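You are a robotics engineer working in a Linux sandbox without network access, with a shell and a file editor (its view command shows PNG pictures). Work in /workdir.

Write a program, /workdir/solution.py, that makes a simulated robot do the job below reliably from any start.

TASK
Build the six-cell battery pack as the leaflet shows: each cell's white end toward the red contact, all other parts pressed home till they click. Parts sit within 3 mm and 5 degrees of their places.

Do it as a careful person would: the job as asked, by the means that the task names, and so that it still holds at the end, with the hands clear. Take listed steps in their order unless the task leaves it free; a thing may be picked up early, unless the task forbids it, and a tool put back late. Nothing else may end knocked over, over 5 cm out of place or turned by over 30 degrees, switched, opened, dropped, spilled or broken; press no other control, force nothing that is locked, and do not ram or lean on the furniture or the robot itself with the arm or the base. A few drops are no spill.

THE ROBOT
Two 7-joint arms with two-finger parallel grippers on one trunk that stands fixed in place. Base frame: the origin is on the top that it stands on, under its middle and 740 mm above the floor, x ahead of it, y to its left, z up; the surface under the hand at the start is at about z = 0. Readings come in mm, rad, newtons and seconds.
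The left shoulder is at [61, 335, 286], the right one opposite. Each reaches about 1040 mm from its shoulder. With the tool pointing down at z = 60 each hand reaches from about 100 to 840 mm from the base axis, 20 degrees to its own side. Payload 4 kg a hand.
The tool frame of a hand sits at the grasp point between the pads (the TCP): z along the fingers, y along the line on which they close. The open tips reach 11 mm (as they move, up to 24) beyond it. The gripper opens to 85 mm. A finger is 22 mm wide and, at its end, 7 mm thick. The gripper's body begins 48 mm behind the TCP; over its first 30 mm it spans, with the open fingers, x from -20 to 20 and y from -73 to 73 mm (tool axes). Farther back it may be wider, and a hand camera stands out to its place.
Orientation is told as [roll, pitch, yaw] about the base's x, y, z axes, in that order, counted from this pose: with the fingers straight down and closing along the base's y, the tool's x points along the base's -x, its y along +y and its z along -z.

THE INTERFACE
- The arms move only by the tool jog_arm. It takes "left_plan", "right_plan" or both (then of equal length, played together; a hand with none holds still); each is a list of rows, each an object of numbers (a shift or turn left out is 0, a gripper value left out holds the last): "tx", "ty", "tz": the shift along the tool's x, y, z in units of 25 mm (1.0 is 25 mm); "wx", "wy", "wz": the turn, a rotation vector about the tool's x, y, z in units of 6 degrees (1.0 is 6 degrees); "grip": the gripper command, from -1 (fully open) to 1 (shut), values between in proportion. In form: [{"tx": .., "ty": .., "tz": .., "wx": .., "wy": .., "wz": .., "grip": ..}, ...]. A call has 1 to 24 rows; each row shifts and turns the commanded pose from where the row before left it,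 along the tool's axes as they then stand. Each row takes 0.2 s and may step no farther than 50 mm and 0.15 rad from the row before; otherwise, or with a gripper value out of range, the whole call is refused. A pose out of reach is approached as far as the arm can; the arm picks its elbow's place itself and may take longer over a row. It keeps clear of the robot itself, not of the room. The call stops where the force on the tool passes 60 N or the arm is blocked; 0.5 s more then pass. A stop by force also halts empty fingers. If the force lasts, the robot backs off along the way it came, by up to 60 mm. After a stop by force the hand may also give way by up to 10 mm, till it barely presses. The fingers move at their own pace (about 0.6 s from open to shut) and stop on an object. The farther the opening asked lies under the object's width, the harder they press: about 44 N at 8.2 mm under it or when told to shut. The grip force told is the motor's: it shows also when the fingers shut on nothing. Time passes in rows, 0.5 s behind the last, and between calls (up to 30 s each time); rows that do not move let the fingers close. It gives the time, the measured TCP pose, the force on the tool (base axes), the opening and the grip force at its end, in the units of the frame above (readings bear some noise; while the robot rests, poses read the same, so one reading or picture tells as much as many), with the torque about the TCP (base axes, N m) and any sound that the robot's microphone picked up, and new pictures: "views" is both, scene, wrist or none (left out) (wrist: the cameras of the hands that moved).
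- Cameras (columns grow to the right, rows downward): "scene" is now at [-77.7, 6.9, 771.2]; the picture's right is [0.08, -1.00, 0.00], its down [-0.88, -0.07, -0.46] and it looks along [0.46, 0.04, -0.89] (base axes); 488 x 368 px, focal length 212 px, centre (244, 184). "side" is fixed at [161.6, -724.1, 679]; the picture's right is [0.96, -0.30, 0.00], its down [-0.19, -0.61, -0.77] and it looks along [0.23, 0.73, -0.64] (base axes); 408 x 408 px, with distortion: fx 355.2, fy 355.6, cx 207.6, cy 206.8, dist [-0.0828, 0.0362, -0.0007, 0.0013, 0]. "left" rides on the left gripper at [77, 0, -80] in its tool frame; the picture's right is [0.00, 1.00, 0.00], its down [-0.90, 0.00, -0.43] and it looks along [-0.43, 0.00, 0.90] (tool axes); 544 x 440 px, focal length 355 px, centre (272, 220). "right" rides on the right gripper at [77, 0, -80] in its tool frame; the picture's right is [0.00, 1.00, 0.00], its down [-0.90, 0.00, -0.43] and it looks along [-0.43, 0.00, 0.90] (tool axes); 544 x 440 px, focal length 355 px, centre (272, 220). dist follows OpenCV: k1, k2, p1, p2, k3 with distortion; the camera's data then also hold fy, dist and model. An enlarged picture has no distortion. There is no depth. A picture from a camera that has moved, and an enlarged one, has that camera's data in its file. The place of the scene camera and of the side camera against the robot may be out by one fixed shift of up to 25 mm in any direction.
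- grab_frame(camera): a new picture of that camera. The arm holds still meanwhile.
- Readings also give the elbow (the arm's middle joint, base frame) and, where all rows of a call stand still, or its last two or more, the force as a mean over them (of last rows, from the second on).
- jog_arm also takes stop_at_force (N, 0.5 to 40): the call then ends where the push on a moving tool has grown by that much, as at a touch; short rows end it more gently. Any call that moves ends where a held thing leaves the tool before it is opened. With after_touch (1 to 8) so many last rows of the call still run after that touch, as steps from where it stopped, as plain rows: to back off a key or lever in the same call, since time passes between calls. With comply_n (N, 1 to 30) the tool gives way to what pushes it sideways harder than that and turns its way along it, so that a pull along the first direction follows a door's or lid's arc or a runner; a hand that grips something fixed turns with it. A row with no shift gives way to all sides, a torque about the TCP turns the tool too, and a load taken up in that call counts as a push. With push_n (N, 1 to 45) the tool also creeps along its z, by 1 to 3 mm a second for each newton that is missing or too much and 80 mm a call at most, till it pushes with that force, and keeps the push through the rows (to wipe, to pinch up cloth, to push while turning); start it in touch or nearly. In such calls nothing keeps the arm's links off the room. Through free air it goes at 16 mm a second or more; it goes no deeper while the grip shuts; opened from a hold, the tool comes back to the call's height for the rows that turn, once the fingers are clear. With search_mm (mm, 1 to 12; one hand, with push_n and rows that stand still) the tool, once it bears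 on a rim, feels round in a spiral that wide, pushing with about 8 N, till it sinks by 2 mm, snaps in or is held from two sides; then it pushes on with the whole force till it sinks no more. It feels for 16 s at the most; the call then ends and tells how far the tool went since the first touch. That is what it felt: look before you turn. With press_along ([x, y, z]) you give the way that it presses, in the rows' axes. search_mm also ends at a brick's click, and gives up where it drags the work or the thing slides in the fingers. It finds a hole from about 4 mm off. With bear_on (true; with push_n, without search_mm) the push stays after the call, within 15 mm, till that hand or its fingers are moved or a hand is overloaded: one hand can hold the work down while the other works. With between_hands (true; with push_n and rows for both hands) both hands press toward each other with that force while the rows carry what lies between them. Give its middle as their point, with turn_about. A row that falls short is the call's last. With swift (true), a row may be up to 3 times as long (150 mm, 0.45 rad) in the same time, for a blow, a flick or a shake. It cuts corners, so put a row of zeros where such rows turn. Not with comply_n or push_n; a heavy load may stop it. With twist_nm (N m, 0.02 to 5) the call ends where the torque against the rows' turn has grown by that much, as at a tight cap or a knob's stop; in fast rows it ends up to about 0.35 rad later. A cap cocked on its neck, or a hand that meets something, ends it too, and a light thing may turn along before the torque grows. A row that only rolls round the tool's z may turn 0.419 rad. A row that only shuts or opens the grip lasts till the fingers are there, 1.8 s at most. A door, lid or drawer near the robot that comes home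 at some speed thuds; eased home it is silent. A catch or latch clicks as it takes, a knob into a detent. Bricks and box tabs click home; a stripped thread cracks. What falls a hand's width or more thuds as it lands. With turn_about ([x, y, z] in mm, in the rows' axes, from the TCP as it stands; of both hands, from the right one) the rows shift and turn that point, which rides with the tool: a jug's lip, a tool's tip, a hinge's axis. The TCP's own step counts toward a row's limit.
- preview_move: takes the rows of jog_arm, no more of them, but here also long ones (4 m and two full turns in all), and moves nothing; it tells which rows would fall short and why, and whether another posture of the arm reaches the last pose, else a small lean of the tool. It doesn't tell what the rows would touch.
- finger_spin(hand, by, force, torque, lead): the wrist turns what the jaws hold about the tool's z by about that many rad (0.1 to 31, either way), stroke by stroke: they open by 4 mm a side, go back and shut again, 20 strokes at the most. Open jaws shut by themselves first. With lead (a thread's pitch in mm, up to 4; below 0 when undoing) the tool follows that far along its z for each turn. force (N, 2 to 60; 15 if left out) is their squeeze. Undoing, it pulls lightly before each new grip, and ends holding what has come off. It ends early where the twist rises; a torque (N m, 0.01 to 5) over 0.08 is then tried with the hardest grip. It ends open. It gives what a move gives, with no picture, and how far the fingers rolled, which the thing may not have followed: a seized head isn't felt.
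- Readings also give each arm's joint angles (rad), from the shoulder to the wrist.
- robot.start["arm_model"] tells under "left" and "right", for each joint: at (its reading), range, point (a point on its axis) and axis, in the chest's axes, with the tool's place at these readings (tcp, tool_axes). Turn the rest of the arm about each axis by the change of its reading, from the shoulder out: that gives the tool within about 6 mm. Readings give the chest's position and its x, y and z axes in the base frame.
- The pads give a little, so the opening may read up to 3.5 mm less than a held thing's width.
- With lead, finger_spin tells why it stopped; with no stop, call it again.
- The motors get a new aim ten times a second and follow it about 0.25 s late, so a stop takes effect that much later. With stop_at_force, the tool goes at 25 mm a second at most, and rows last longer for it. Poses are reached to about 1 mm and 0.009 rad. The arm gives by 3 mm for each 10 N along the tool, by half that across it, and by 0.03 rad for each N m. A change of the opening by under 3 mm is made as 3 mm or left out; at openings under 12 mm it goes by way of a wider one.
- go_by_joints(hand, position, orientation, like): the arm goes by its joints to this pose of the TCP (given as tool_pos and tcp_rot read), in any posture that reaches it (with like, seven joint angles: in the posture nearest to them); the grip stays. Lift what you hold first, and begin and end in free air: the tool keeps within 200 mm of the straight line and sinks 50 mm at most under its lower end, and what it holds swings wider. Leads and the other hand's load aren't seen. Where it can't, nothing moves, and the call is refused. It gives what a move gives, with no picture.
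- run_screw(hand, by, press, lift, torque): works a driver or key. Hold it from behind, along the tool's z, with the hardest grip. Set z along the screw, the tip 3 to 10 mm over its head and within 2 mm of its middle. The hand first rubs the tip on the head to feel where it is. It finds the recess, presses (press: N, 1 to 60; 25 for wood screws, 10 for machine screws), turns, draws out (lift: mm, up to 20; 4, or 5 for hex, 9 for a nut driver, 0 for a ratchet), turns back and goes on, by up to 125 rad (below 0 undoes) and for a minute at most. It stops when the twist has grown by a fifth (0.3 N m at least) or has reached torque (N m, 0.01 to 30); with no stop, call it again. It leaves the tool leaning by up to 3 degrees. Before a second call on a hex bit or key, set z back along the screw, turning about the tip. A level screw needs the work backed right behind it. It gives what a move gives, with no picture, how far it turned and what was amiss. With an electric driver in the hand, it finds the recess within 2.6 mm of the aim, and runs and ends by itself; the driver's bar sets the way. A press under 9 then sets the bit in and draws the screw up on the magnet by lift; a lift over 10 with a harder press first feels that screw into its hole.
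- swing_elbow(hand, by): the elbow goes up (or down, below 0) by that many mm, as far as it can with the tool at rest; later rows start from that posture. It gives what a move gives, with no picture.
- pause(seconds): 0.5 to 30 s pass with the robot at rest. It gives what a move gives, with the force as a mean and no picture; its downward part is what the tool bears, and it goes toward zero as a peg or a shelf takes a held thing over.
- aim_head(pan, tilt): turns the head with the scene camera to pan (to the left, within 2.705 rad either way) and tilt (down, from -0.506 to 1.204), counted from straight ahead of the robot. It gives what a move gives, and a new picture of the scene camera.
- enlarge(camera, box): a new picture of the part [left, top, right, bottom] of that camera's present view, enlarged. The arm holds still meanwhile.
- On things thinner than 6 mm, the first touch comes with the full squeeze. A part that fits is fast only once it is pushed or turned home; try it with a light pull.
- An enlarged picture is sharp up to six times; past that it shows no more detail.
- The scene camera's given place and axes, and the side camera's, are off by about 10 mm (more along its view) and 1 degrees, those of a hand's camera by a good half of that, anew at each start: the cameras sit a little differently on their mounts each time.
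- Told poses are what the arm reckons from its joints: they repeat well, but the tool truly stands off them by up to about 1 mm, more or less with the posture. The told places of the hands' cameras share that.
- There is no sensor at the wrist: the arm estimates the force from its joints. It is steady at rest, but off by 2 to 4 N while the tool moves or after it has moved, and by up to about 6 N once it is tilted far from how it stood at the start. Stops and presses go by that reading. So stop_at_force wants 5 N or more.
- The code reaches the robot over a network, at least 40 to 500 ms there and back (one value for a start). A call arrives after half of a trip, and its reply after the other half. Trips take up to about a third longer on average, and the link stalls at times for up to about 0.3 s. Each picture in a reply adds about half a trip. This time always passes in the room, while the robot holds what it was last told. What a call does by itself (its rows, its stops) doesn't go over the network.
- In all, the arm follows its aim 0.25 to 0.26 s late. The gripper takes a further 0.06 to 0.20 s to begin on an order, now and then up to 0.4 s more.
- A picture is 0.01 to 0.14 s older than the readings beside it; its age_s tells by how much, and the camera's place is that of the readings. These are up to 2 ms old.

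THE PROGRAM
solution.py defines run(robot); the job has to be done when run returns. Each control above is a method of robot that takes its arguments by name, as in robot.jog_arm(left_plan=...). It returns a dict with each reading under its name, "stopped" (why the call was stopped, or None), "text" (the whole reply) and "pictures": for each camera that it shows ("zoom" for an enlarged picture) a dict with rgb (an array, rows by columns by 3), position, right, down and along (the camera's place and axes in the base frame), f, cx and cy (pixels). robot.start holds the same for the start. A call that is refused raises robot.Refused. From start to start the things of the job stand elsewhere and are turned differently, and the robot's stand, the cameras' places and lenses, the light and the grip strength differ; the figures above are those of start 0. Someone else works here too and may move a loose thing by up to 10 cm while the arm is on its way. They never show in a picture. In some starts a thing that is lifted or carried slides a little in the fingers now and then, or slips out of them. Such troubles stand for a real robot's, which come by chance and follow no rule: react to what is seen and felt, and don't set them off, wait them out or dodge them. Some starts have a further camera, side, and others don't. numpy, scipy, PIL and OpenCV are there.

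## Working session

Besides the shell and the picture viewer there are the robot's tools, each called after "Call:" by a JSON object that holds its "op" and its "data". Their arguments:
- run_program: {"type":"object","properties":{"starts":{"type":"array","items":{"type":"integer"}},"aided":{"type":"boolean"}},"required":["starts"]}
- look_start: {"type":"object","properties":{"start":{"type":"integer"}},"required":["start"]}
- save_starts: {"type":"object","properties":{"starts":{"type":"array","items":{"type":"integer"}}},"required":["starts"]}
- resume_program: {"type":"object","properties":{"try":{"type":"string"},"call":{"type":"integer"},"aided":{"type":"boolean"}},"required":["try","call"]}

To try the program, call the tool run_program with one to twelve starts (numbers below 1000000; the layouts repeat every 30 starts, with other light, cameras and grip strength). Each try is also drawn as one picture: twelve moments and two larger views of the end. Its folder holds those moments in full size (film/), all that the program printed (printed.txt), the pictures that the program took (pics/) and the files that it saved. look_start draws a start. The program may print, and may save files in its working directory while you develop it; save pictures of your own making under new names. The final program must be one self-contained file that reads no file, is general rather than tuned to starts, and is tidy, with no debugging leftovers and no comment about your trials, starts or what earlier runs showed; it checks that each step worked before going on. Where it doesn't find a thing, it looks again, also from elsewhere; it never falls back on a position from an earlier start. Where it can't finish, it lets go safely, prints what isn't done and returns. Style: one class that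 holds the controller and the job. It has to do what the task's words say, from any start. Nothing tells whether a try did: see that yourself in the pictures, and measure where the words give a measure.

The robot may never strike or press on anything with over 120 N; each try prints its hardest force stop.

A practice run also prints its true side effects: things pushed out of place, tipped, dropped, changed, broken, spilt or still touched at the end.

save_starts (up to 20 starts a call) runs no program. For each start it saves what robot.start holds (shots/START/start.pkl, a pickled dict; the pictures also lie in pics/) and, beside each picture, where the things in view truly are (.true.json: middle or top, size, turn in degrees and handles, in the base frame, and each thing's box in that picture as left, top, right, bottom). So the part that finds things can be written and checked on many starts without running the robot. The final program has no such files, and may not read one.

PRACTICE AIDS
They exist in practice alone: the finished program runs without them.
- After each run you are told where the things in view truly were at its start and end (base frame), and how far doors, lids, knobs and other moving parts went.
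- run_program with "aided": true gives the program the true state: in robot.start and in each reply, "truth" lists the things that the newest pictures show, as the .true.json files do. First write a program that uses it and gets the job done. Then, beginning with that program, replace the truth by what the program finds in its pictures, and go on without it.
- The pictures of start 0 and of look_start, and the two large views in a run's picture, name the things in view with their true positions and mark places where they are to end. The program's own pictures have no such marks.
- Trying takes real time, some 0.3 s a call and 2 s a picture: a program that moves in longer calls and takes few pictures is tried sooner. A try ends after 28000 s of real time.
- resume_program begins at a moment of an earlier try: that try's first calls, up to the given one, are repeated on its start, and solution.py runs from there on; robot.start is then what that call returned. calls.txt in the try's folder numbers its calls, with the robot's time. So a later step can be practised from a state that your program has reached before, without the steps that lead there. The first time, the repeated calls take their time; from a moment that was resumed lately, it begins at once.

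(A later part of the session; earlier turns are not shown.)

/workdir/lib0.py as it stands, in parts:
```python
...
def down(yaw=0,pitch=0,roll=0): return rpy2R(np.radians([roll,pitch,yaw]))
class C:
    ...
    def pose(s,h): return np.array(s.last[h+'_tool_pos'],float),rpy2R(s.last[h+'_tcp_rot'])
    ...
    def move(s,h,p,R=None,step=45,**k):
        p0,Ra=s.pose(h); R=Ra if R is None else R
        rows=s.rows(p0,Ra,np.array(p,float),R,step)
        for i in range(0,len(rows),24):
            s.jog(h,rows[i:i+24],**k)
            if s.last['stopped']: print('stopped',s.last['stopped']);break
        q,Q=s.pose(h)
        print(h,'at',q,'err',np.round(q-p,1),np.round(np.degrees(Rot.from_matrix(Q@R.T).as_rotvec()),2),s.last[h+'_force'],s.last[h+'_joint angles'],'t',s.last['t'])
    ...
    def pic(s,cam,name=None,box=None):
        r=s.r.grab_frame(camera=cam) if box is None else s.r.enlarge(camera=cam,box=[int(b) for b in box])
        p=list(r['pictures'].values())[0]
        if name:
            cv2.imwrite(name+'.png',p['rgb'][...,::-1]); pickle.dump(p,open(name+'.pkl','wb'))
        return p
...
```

```bash
cd /workdir; cat > mont.py <<'E'
import sys,cv2,numpy as np
def mont(files,out,cols=2,rot=False,scale=1.0,gain=1.0):
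    ims=[cv2.imread(f) if isinstance(f,str) else f for f in files]
    ims=[cv2.resize(i,None,fx=scale,fy=scale,interpolation=cv2.INTER_AREA if scale<1 else cv2.INTER_CUBIC) for i in ims]
    if rot: ims=[i[::-1,::-1] for i in ims]
    H=max(i.shape[0] for i in ims);W=max(i.shape[1] for i in ims)
    rows=(len(ims)+cols-1)//cols
    o=np.zeros((H*rows,W*cols,3),np.uint8)
    for k,i in enumerate(ims):
        i=np.clip(i*gain,0,255).astype(np.uint8).copy()
        if isinstance(files[k],str): cv2.putText(i,files[k].split('/')[-1][:-4],(4,14),0,0.5,(0,255,255),1)
        o[k//cols*H:k//cols*H+i.shape[0],k%cols*W:k%cols*W+i.shape[1]]=i
    cv2.imwrite(out,o)
if __name__=='__main__':
    import argparse
    a=argparse.ArgumentParser();a.add_argument('f',nargs='+');a.add_argument('-c',type=int,default=2);a.add_argument('-r',action='store_true');a.add_argument('-s',type=float,default=1);a.add_argument('-g',type=float,default=1);a.add_argument('-o',default='/workdir/v/a.png')
    a=a.parse_args();mont(a.f,a.o,a.c,a.r,a.s,a.g)
E
d=$(ls -d runs/*|tail -1); python3 mont.py $d/p[1-4].png -r -g 1.4; python3 mont.py $d/p[5-8].png $d/pf.png $d/pa.png -r -g 1.4 -o v/b.png
```

```text
(no output)
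```

View /workdir/v/a.png

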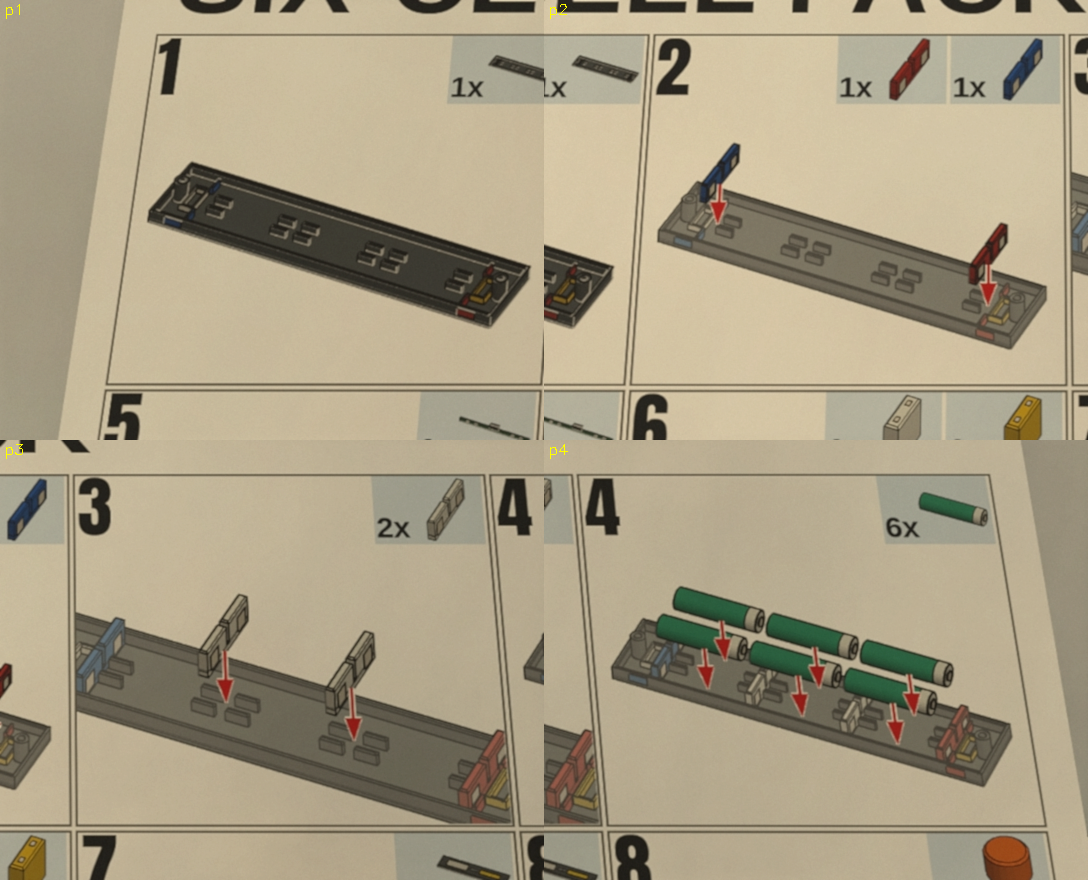

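View /workdir/v/b.png

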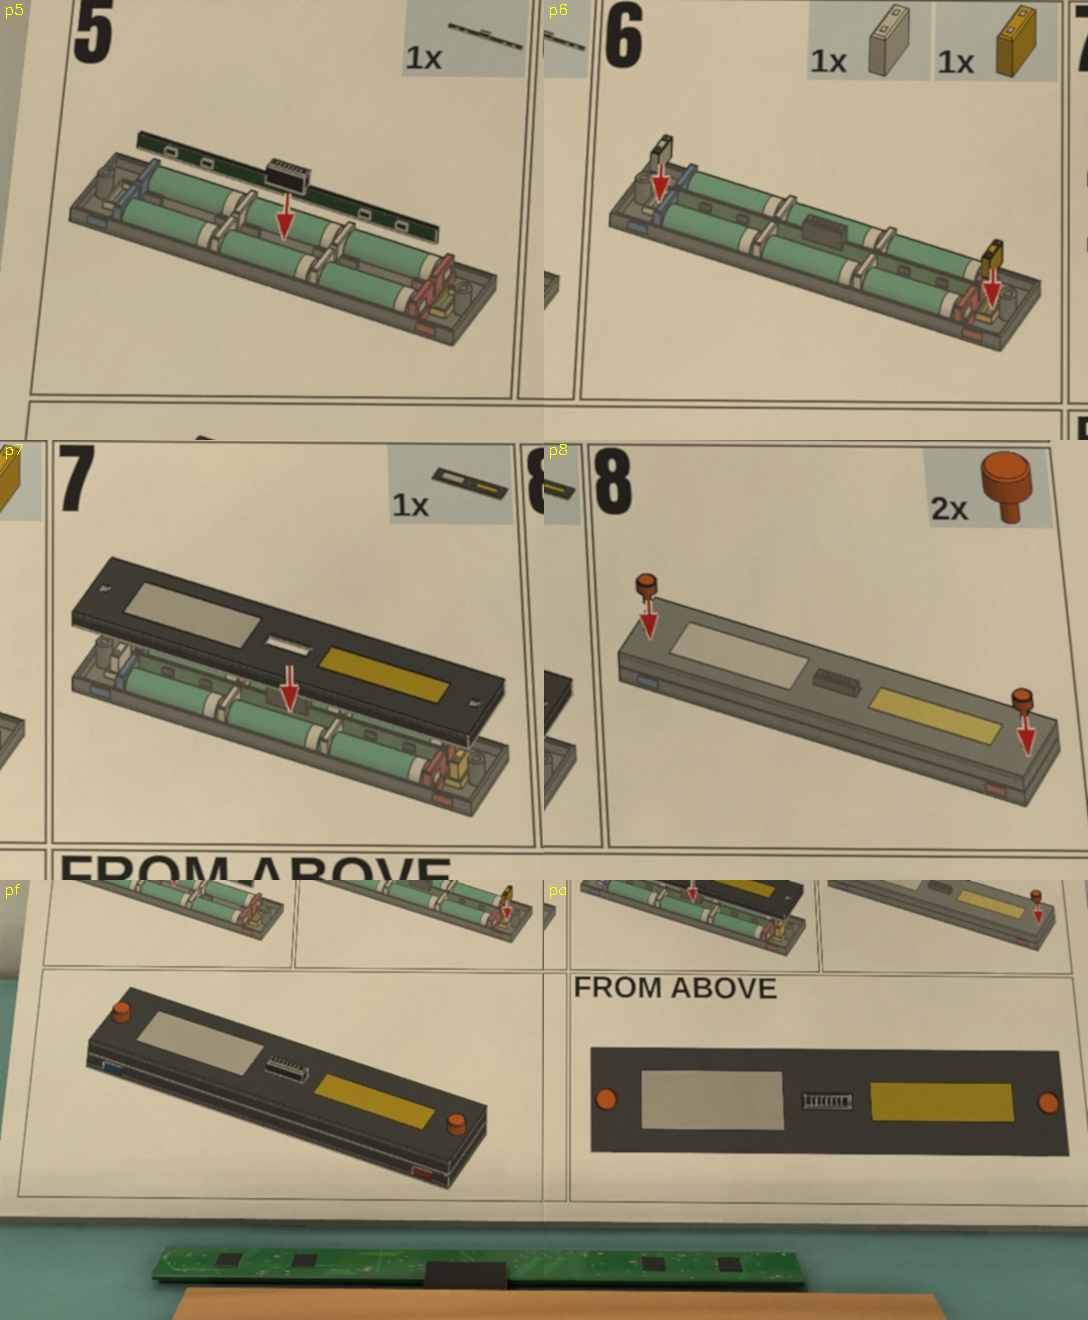

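```bash
cd /workdir; cat >> lib0.py <<'E'
def proj(p,X):
    d=np.array(X,float)-p['position']; z=d@p['along']
    return np.stack([p['cx']+p['f']*(d@p['right'])/z,p['cy']+p['f']*(d@p['down'])/z],-1)
def zoom(c,h,X,half,name):
    P,R=c.pose(h)
    p=dict(position=P+R@np.array([77,0,-80.]),right=R@np.array([0,1,0.]),down=R@np.array([-.9028,0,-.43]),along=R@np.array([-.43,0,.9028]),f=354.8,cx=272,cy=220)
    u=proj(p,X); z=(np.array(X)-p['position'])@p['along']; w=max(half*p['f']/z,45); v=w*440/544
    return c.pic(h,name,[max(0,u[0]-w),max(0,u[1]-v),min(544,u[0]+w),min(440,u[1]+v)])
def above(c,h,X,z=60,yaw=0,off=55,pitch=0):
    R=down(yaw,pitch); x=np.array([np.cos(np.radians(yaw)),np.sin(np.radians(yaw)),0])
    c.move(h,np.array([X[0],X[1],z])+x*off,R)
E
cat lib0.py > solution.py; cat >> solution.py <<'E'
def run(robot):
    c=C(robot)
    h='right'
    c.move(h,[400,-250,200],down(0))
    c.pic(h,'blockfar')
    for nm,X in [('wb1',[210,-235,3]),('wb2',[286,-267,3]),('sw',[294,-321,3]),('pin',[270,-225,7])]:
        above(c,h,X,60,0,60); zoom(c,h,X,34 if nm[0]=='w' else 18,nm+'_top')
        above(c,h,X,40,0,-25); zoom(c,h,X,34 if nm[0]=='w' else 18,nm+'_obl')
        above(c,h,X,40,90,-25); zoom(c,h,X,34 if nm[0]=='w' else 18,nm+'_obl90')
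    above(c,h,[400,-245],90,90,40); c.pic(h,'block90')
    above(c,h,[400,-245],90,0,40); c.pic(h,'block0')
    above(c,h,[400,-245],60,0,-50); c.pic(h,'block0b')
    for nm,X in [('blue',[566,-324,3]),('red',[582,-256,3])]:
        above(c,h,X,60,0,-20); zoom(c,h,X,34,nm)
    c.move(h,[400,-350,250],down(0))
    h='left'
    X=[190,93,3]
    above(c,h,X,200,0,80)
    above(c,h,X,60,0,60); zoom(c,h,X,18,'fuse_top')
    above(c,h,X,40,-90,-25); zoom(c,h,X,18,'fuse_obl')
    above(c,h,X,60,0,60)
    above(c,h,[314,4],130,0,50); c.pic(h,'lid'); zoom(c,h,[314,4,13],40,'lid_mid'); zoom(c,h,[310,120,13],40,'lid_end')
    for y in (125,60,-10,-105):
        above(c,h,[420,y],80,0,60); zoom(c,h,[420,y,8],45,f'tray_top{y}')
        above(c,h,[420,y],70,0,-30); zoom(c,h,[420,y,8],45,f'tray_obl{y}')
    above(c,h,[420,-100],70,-90,-40); zoom(c,h,[420,-100,8],45,f'tray_side_r')
    above(c,h,[420,135],70,-90,-40); zoom(c,h,[420,135,8],45,f'tray_side_l')
    above(c,h,[330,340],110,0,50); c.pic(h,'cells')
    above(c,h,[272,301],60,0,-40); zoom(c,h,[272,301,17],50,'cell_obl')
E
```

```text
(no output)
```

Call:
{"op": "run_program", "data": {"starts": [0]}}

```text
start 0: the program ran to its end; ended at 113 s after 71 calls; force stops 0; side effects: none; picture: runs/005_start0/film.png
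truly, at the start (base frame, mm): lithium cell middle [288.0, 392.0, 17.0], turned -100.0 degrees; lithium cell middle [336.0, 383.0, 17.0], turned 80.0 degrees; lithium cell middle [383.0, 375.0, 17.0], turned -100.0 degrees; lithium cell middle [272.0, 301.0, 17.0], turned 80.0 degrees; lithium cell middle [319.0, 293.0, 17.0], turned 80.0 degrees; lithium cell middle [366.0, 284.0, 17.0], turned -100.0 degrees; blue contact bridge middle [566.0, -324.0, 3.0], turned -169.0 degrees; red contact bridge middle [582.0, -256.0, 3.0], turned 129.0 degrees; white contact bridge middle [210.0, -235.0, 3.0], turned 169.0 degrees; white contact bridge middle [286.0, -267.0, 3.0], turned 91.0 degrees; protection board middle [556.0, 43.0, 4.0], turned -90.0 degrees; yellow fuse middle [190.0, 93.0, 3.0], turned -97.0 degrees; white thermal switch middle [294.0, -321.0, 3.0], turned -170.0 degrees; battery lid middle [314.0, 4.0, 7.0], turned -87.0 degrees; locking pin middle [513.0, -196.0, 7.0], turned 152.0 degrees; locking pin middle [270.0, -225.0, 7.0], turned 125.0 degrees
truly, at the end (base frame, mm): lithium cell middle [288.0, 392.0, 17.0], turned -100.0 degrees; lithium cell middle [336.0, 383.0, 17.0], turned 80.0 degrees; lithium cell middle [383.0, 375.0, 17.0], turned -100.0 degrees; lithium cell middle [272.0, 301.0, 17.0], turned 80.0 degrees; lithium cell middle [319.0, 293.0, 17.0], turned 80.0 degrees; lithium cell middle [366.0, 284.0, 17.0], turned -100.0 degrees; blue contact bridge middle [566.0, -324.0, 3.0], turned -169.0 degrees; red contact bridge middle [582.0, -256.0, 3.0], turned 129.0 degrees; white contact bridge middle [210.0, -235.0, 3.0], turned 169.0 degrees; white contact bridge middle [286.0, -267.0, 3.0], turned 91.0 degrees; protection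 board middle [556.0, 43.0, 4.0], turned -90.0 degrees; yellow fuse middle [190.0, 93.0, 3.0], turned -97.0 degrees; white thermal switch middle [294.0, -321.0, 3.0], turned -170.0 degrees; battery lid middle [314.0, 4.0, 7.0], turned -87.0 degrees; locking pin middle [513.0, -196.0, 7.0], turned 152.0 degrees; locking pin middle [270.0, -225.0, 7.0], turned 125.0 degrees
 0.834, 1.918, -0.145, 1.112, -2.901] t 59.8
left at [269.3  93.2 200. ] err [-0.7  0.2  0. ] [ 0.11 -0.17  0.  ] [0.2, 1.5, -0.1] [0.307, 0.211, -0.63, 2.051, 0.161, 0.925, 2.117] t 61.8
left at [249.6  92.2  59.8] err [-0.4 -0.8 -0.2] [0.11 0.   0.  ] [-0.5, 1.3, 0.9] [0.578, 0.511, -0.415, 2.288, 0.496, 0.428, 1.738] t 63.6
left at [190.3 118.   39.8] err [ 0.3  0.  -0.2] [-0.17  0.23 -0.07] [0.8, 0.8, -0.8] [0.531, 0.583, -0.641, 2.471, 1.089, 0.375, 2.569] t 67.5
left at [250.8  92.9  60.7] err [ 0.8 -0.1  0.7] [-0.11 -0.11  0.23] [-0.5, 1.1, 0.1] [0.576, 0.506, -0.41, 2.292, 0.492, 0.422, 1.744] t 71.5
left at [364.3   3.9 130.2] err [ 0.3 -0.1  0.2] [ 0.29  0.11 -0.  ] [-0.8, 0.6, -0.6] [0.476, 0.595, -0.513, 1.754, 0.363, 0.894, 1.993] t 73.2
left at [479.8 123.9  79.8] err [-0.2 -1.1 -0.2] [-0.17 -0.11 -0.  ] [-0.9, 0.3, -0.4] [0.138, 0.712, -0.489, 1.738, 0.44, 0.798, 2.306] t 77.8
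left at [390.4 125.7  69.1] err [ 0.4  0.7 -0.9] [-0.17 -0.11 -0.  ] [-0.3, 0.8, 0.2] [0.222, 0.606, -0.459, 2.016, 0.449, 0.614, 2.159] t 80.7
left at [480.   60.3  79.5] err [ 0.   0.3 -0.5] [ 0.11  0.29 -0.  ] [-0.6, 0.1, 0.0] [0.278, 0.77, -0.478, 1.611, 0.429, 0.873, 2.218] t 83.7
left at [389.7  60.3  70.3] err [-0.3  0.3  0.3] [ 0.11 -0.11  0.  ] [0.2, 0.8, -0.4] [0.382, 0.656, -0.445, 1.887, 0.429, 0.693, 2.061] t 86.8
left at [480.2 -10.7  79.9] err [ 0.2 -0.7 -0.1] [ 0.11 -0.11  0.  ] [-1.0, 1.3, -0.2] [0.426, 0.834, -0.457, 1.454, 0.419, 0.949, 2.145] t 89.7
left at [389.5 -10.2  69.9] err [-0.5 -0.2 -0.1] [-0.29  0.   -0.11] [-0.6, 1.2, -0.3] [0.503, 0.735, -0.459, 1.726, 0.431, 0.778, 1.972] t 92.7
left at [ 479.9 -104.9   79.7] err [-0.1  0.1 -0.3] [ 0.29  0.4  -0.12] [0.2, 1.2, -0.8] [0.599, 0.963, -0.442, 1.157, 0.4, 1.112, 2.093] t 94.9
left at [ 390.7 -104.6   69.7] err [ 0.7  0.4 -0.3] [-0.29 -0.74 -0.  ] [0.7, 0.4, -0.1] [0.677, 0.848, -0.436, 1.456, 0.421, 0.918, 1.904] t 97.1
left at [420.4 -60.6  69.7] err [ 0.4 -0.6 -0.3] [-0.11  0.63 -0.07] [-0.3, 0.9, -0.3] [0.229, 1.255, -1.374, 1.478, 1.225, 1.412, 3.068] t 101.4
left at [418.8 176.1  71. ] err [-1.2  1.1  1. ] [-0.   -0.29 -0.01] [-0.6, 0.6, -0.3] [-0.363, 1.405, -1.691, 1.997, 1.375, 1.611, 3.065] t 104.3
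left at [378.9 339.4 110.2] err [-1.1 -0.6  0.2] [0.23 0.29 0.4 ] [-0.5, 0.6, -1.2] [-0.888, 1.201, -1.712, 2.171, 1.183, 1.48, 1.845] t 108.3
left at [271.  310.5  73.1] err [39.   9.5 13.1] [ 0.12  0.4  -0.23] [-0.1, 0.2, -0.9] [-0.817, 0.937, -1.501, 2.529, 1.213, 1.03, 1.559] t 111.7
```

```bash
cd /workdir; d=$(ls -d runs/*|tail -1); python3 mont.py $d/{wb1,wb2,sw,pin}_{top,obl,obl90}.png -c 3 -g 1.4 -s 0.9; python3 mont.py $d/block{far,90,0,0b}.png $d/{blue,red,fuse_top,fuse_obl,cell_obl}.png -c 3 -g 1.4 -o v/b.png;  python3 mont.py $d/tray*.png  $d/lid_*.png -c 3 -g 1.7 -o v/c.png -s 0.9
```

```text
(no output)
```

View /workdir/v/a.png

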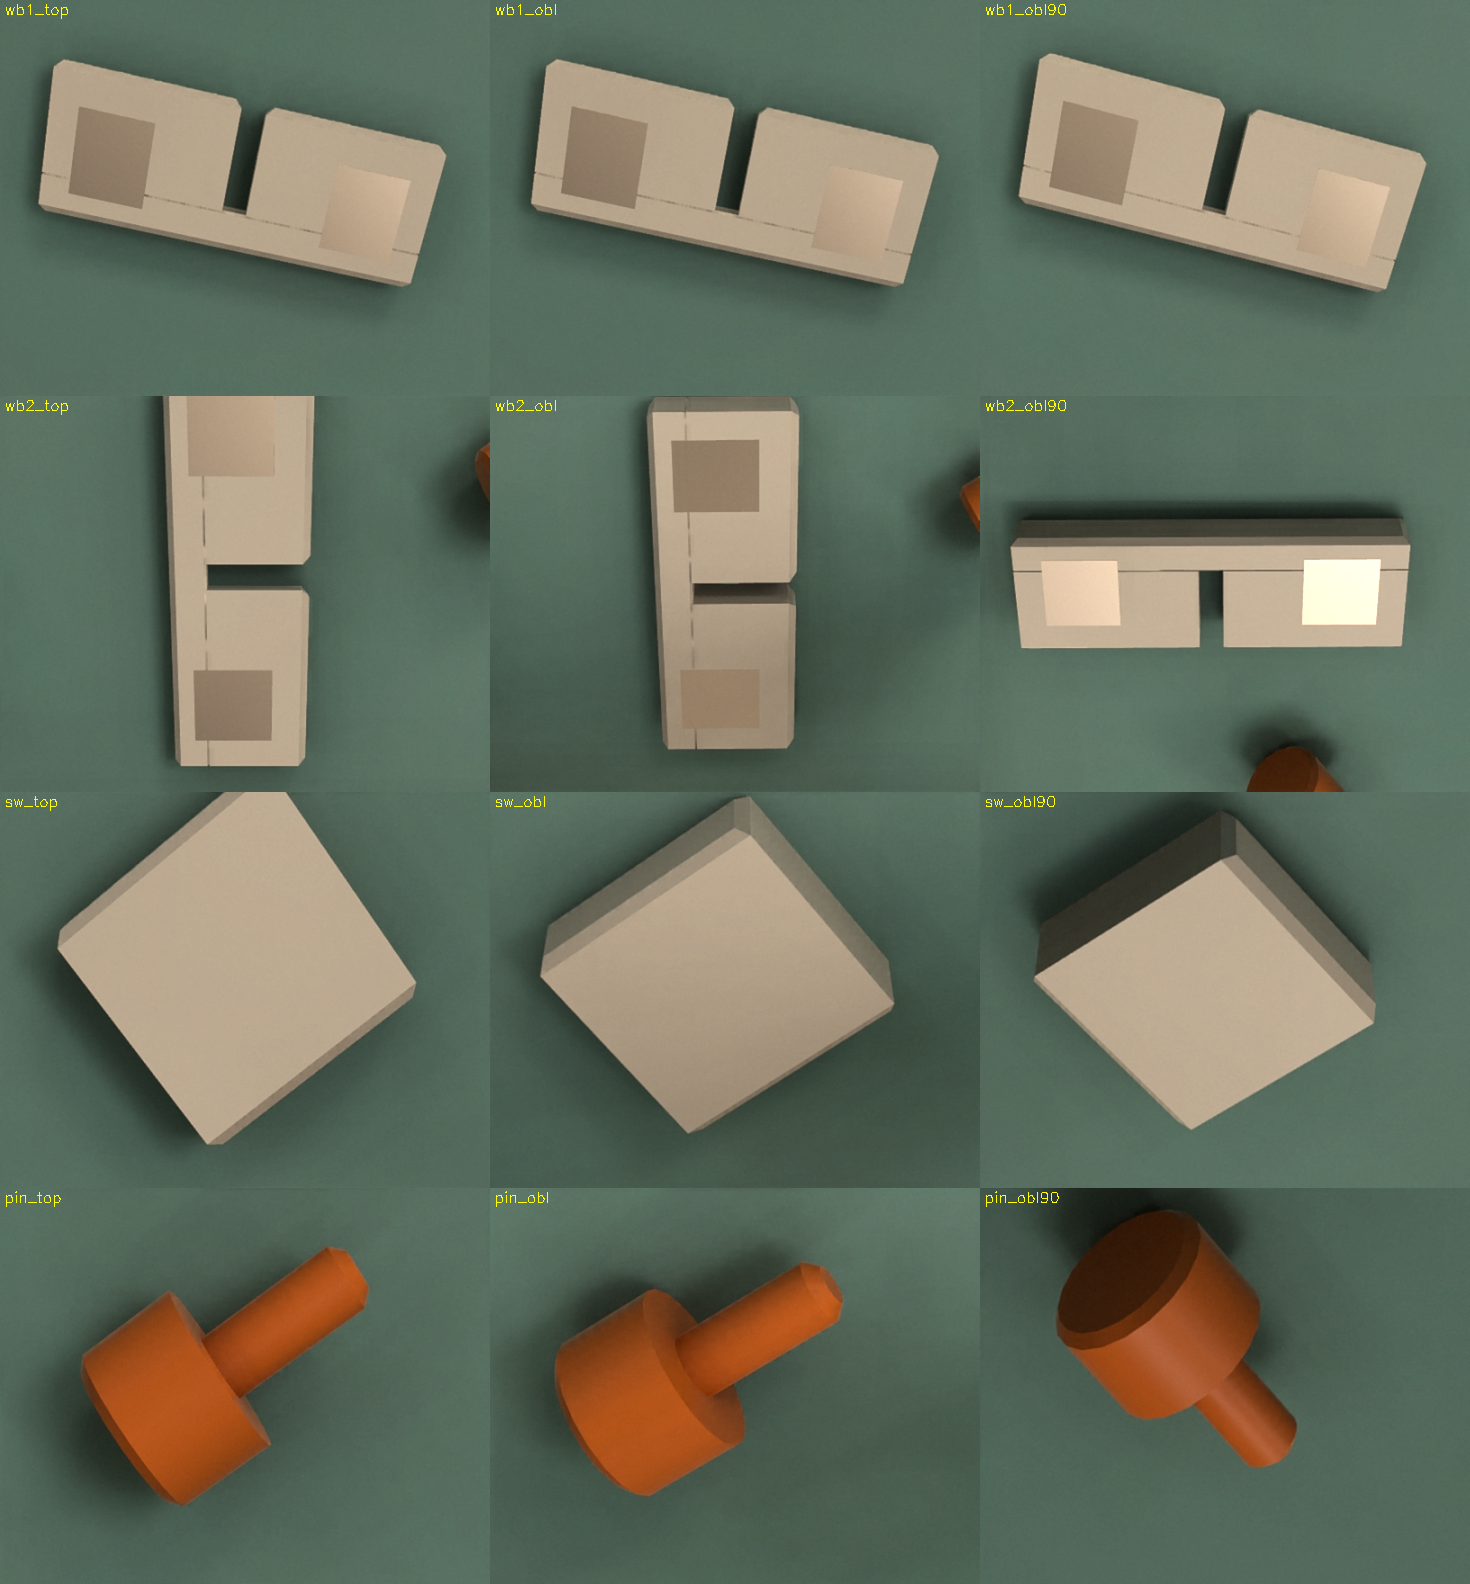

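View /workdir/v/b.png

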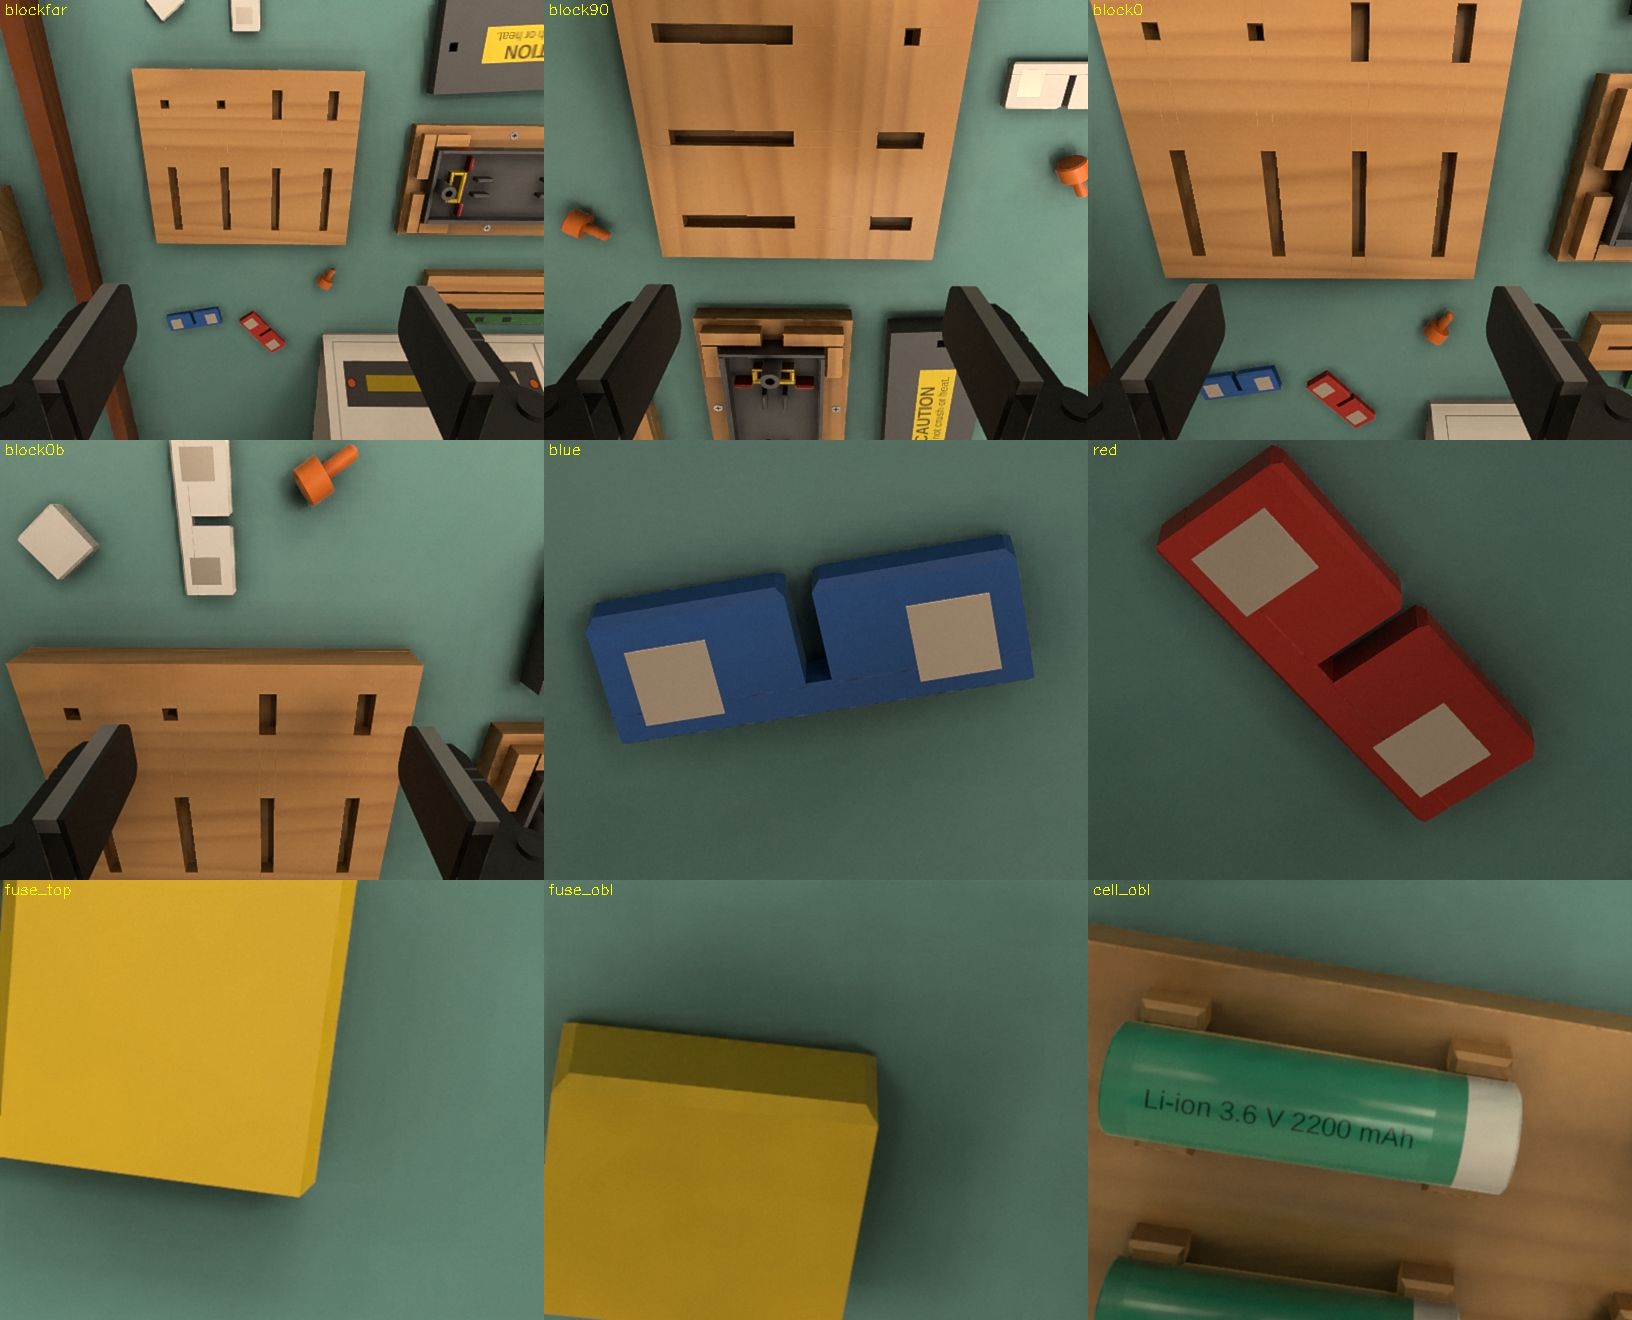

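View /workdir/v/c.png

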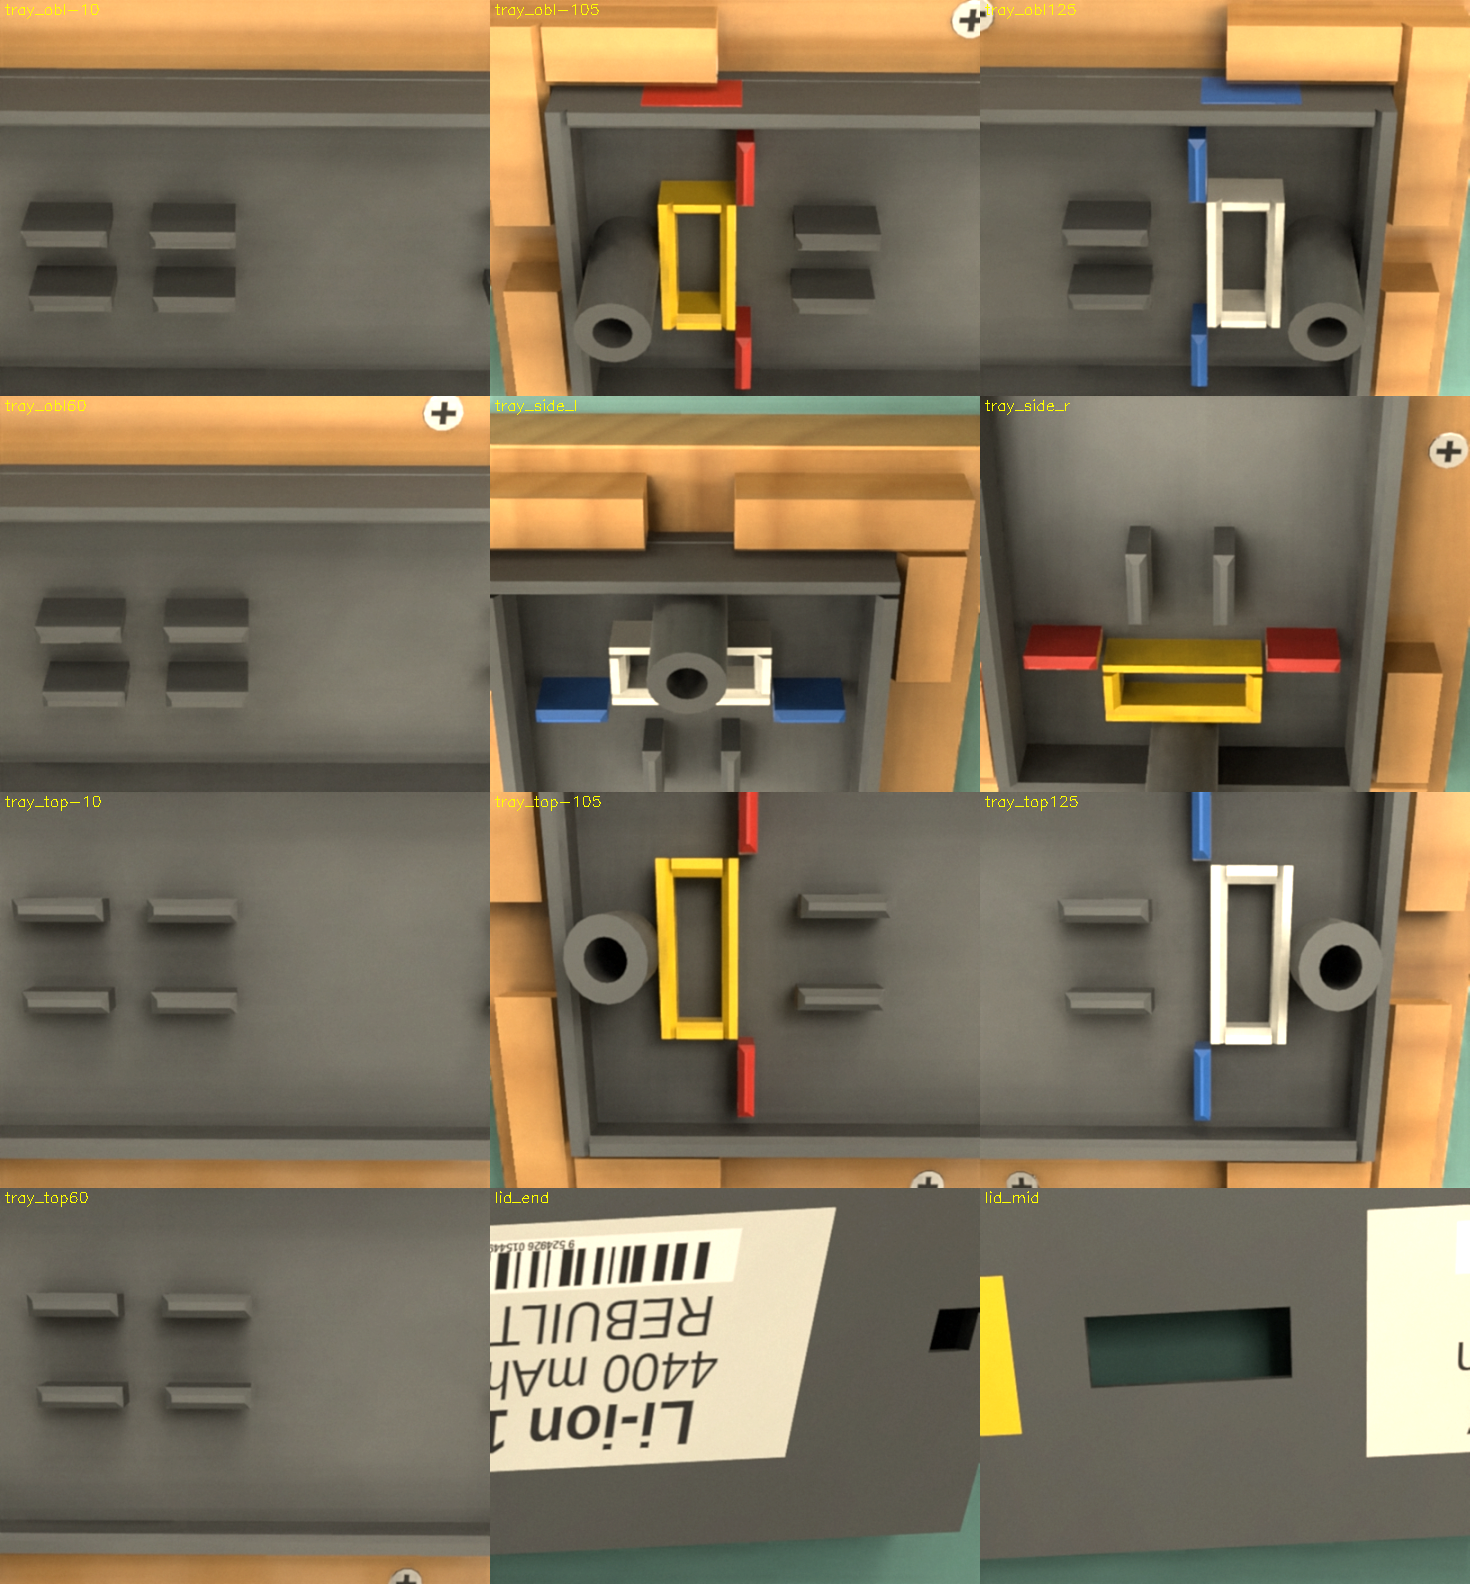

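```bash
cd /workdir; cat > /tmp/m.py <<'E'
import pickle,json,numpy as np,cv2,sys
sys.path.insert(0,'/workdir')
from lib0 import *
from mont import mont
ims=[]
for s in range(30):
    S=pickle.load(open(f'shots/{s}/start.pkl','rb'))
    p=S['pictures']['scene']
    k=0.42
    xs=np.arange(740,0,-1/k);ys=np.arange(700,-600,-1/k)
    X=np.stack(list(np.meshgrid(xs,ys,indexing='ij'))+[np.zeros((len(xs),len(ys)))],-1)
    u=proj(p,X).astype(np.float32)
    im=cv2.remap(p['rgb'],u[...,0],u[...,1],cv2.INTER_CUBIC)[...,::-1].copy()
    cv2.putText(im,str(s),(5,20),0,0.7,(0,255,255),2)
    ims.append(im)
mont(ims[:15],'v/a.png',3,gain=1.3);mont(ims[15:],'v/b.png',3,gain=1.3)
E
python3 /tmp/m.py
```

```text
(no output)
```

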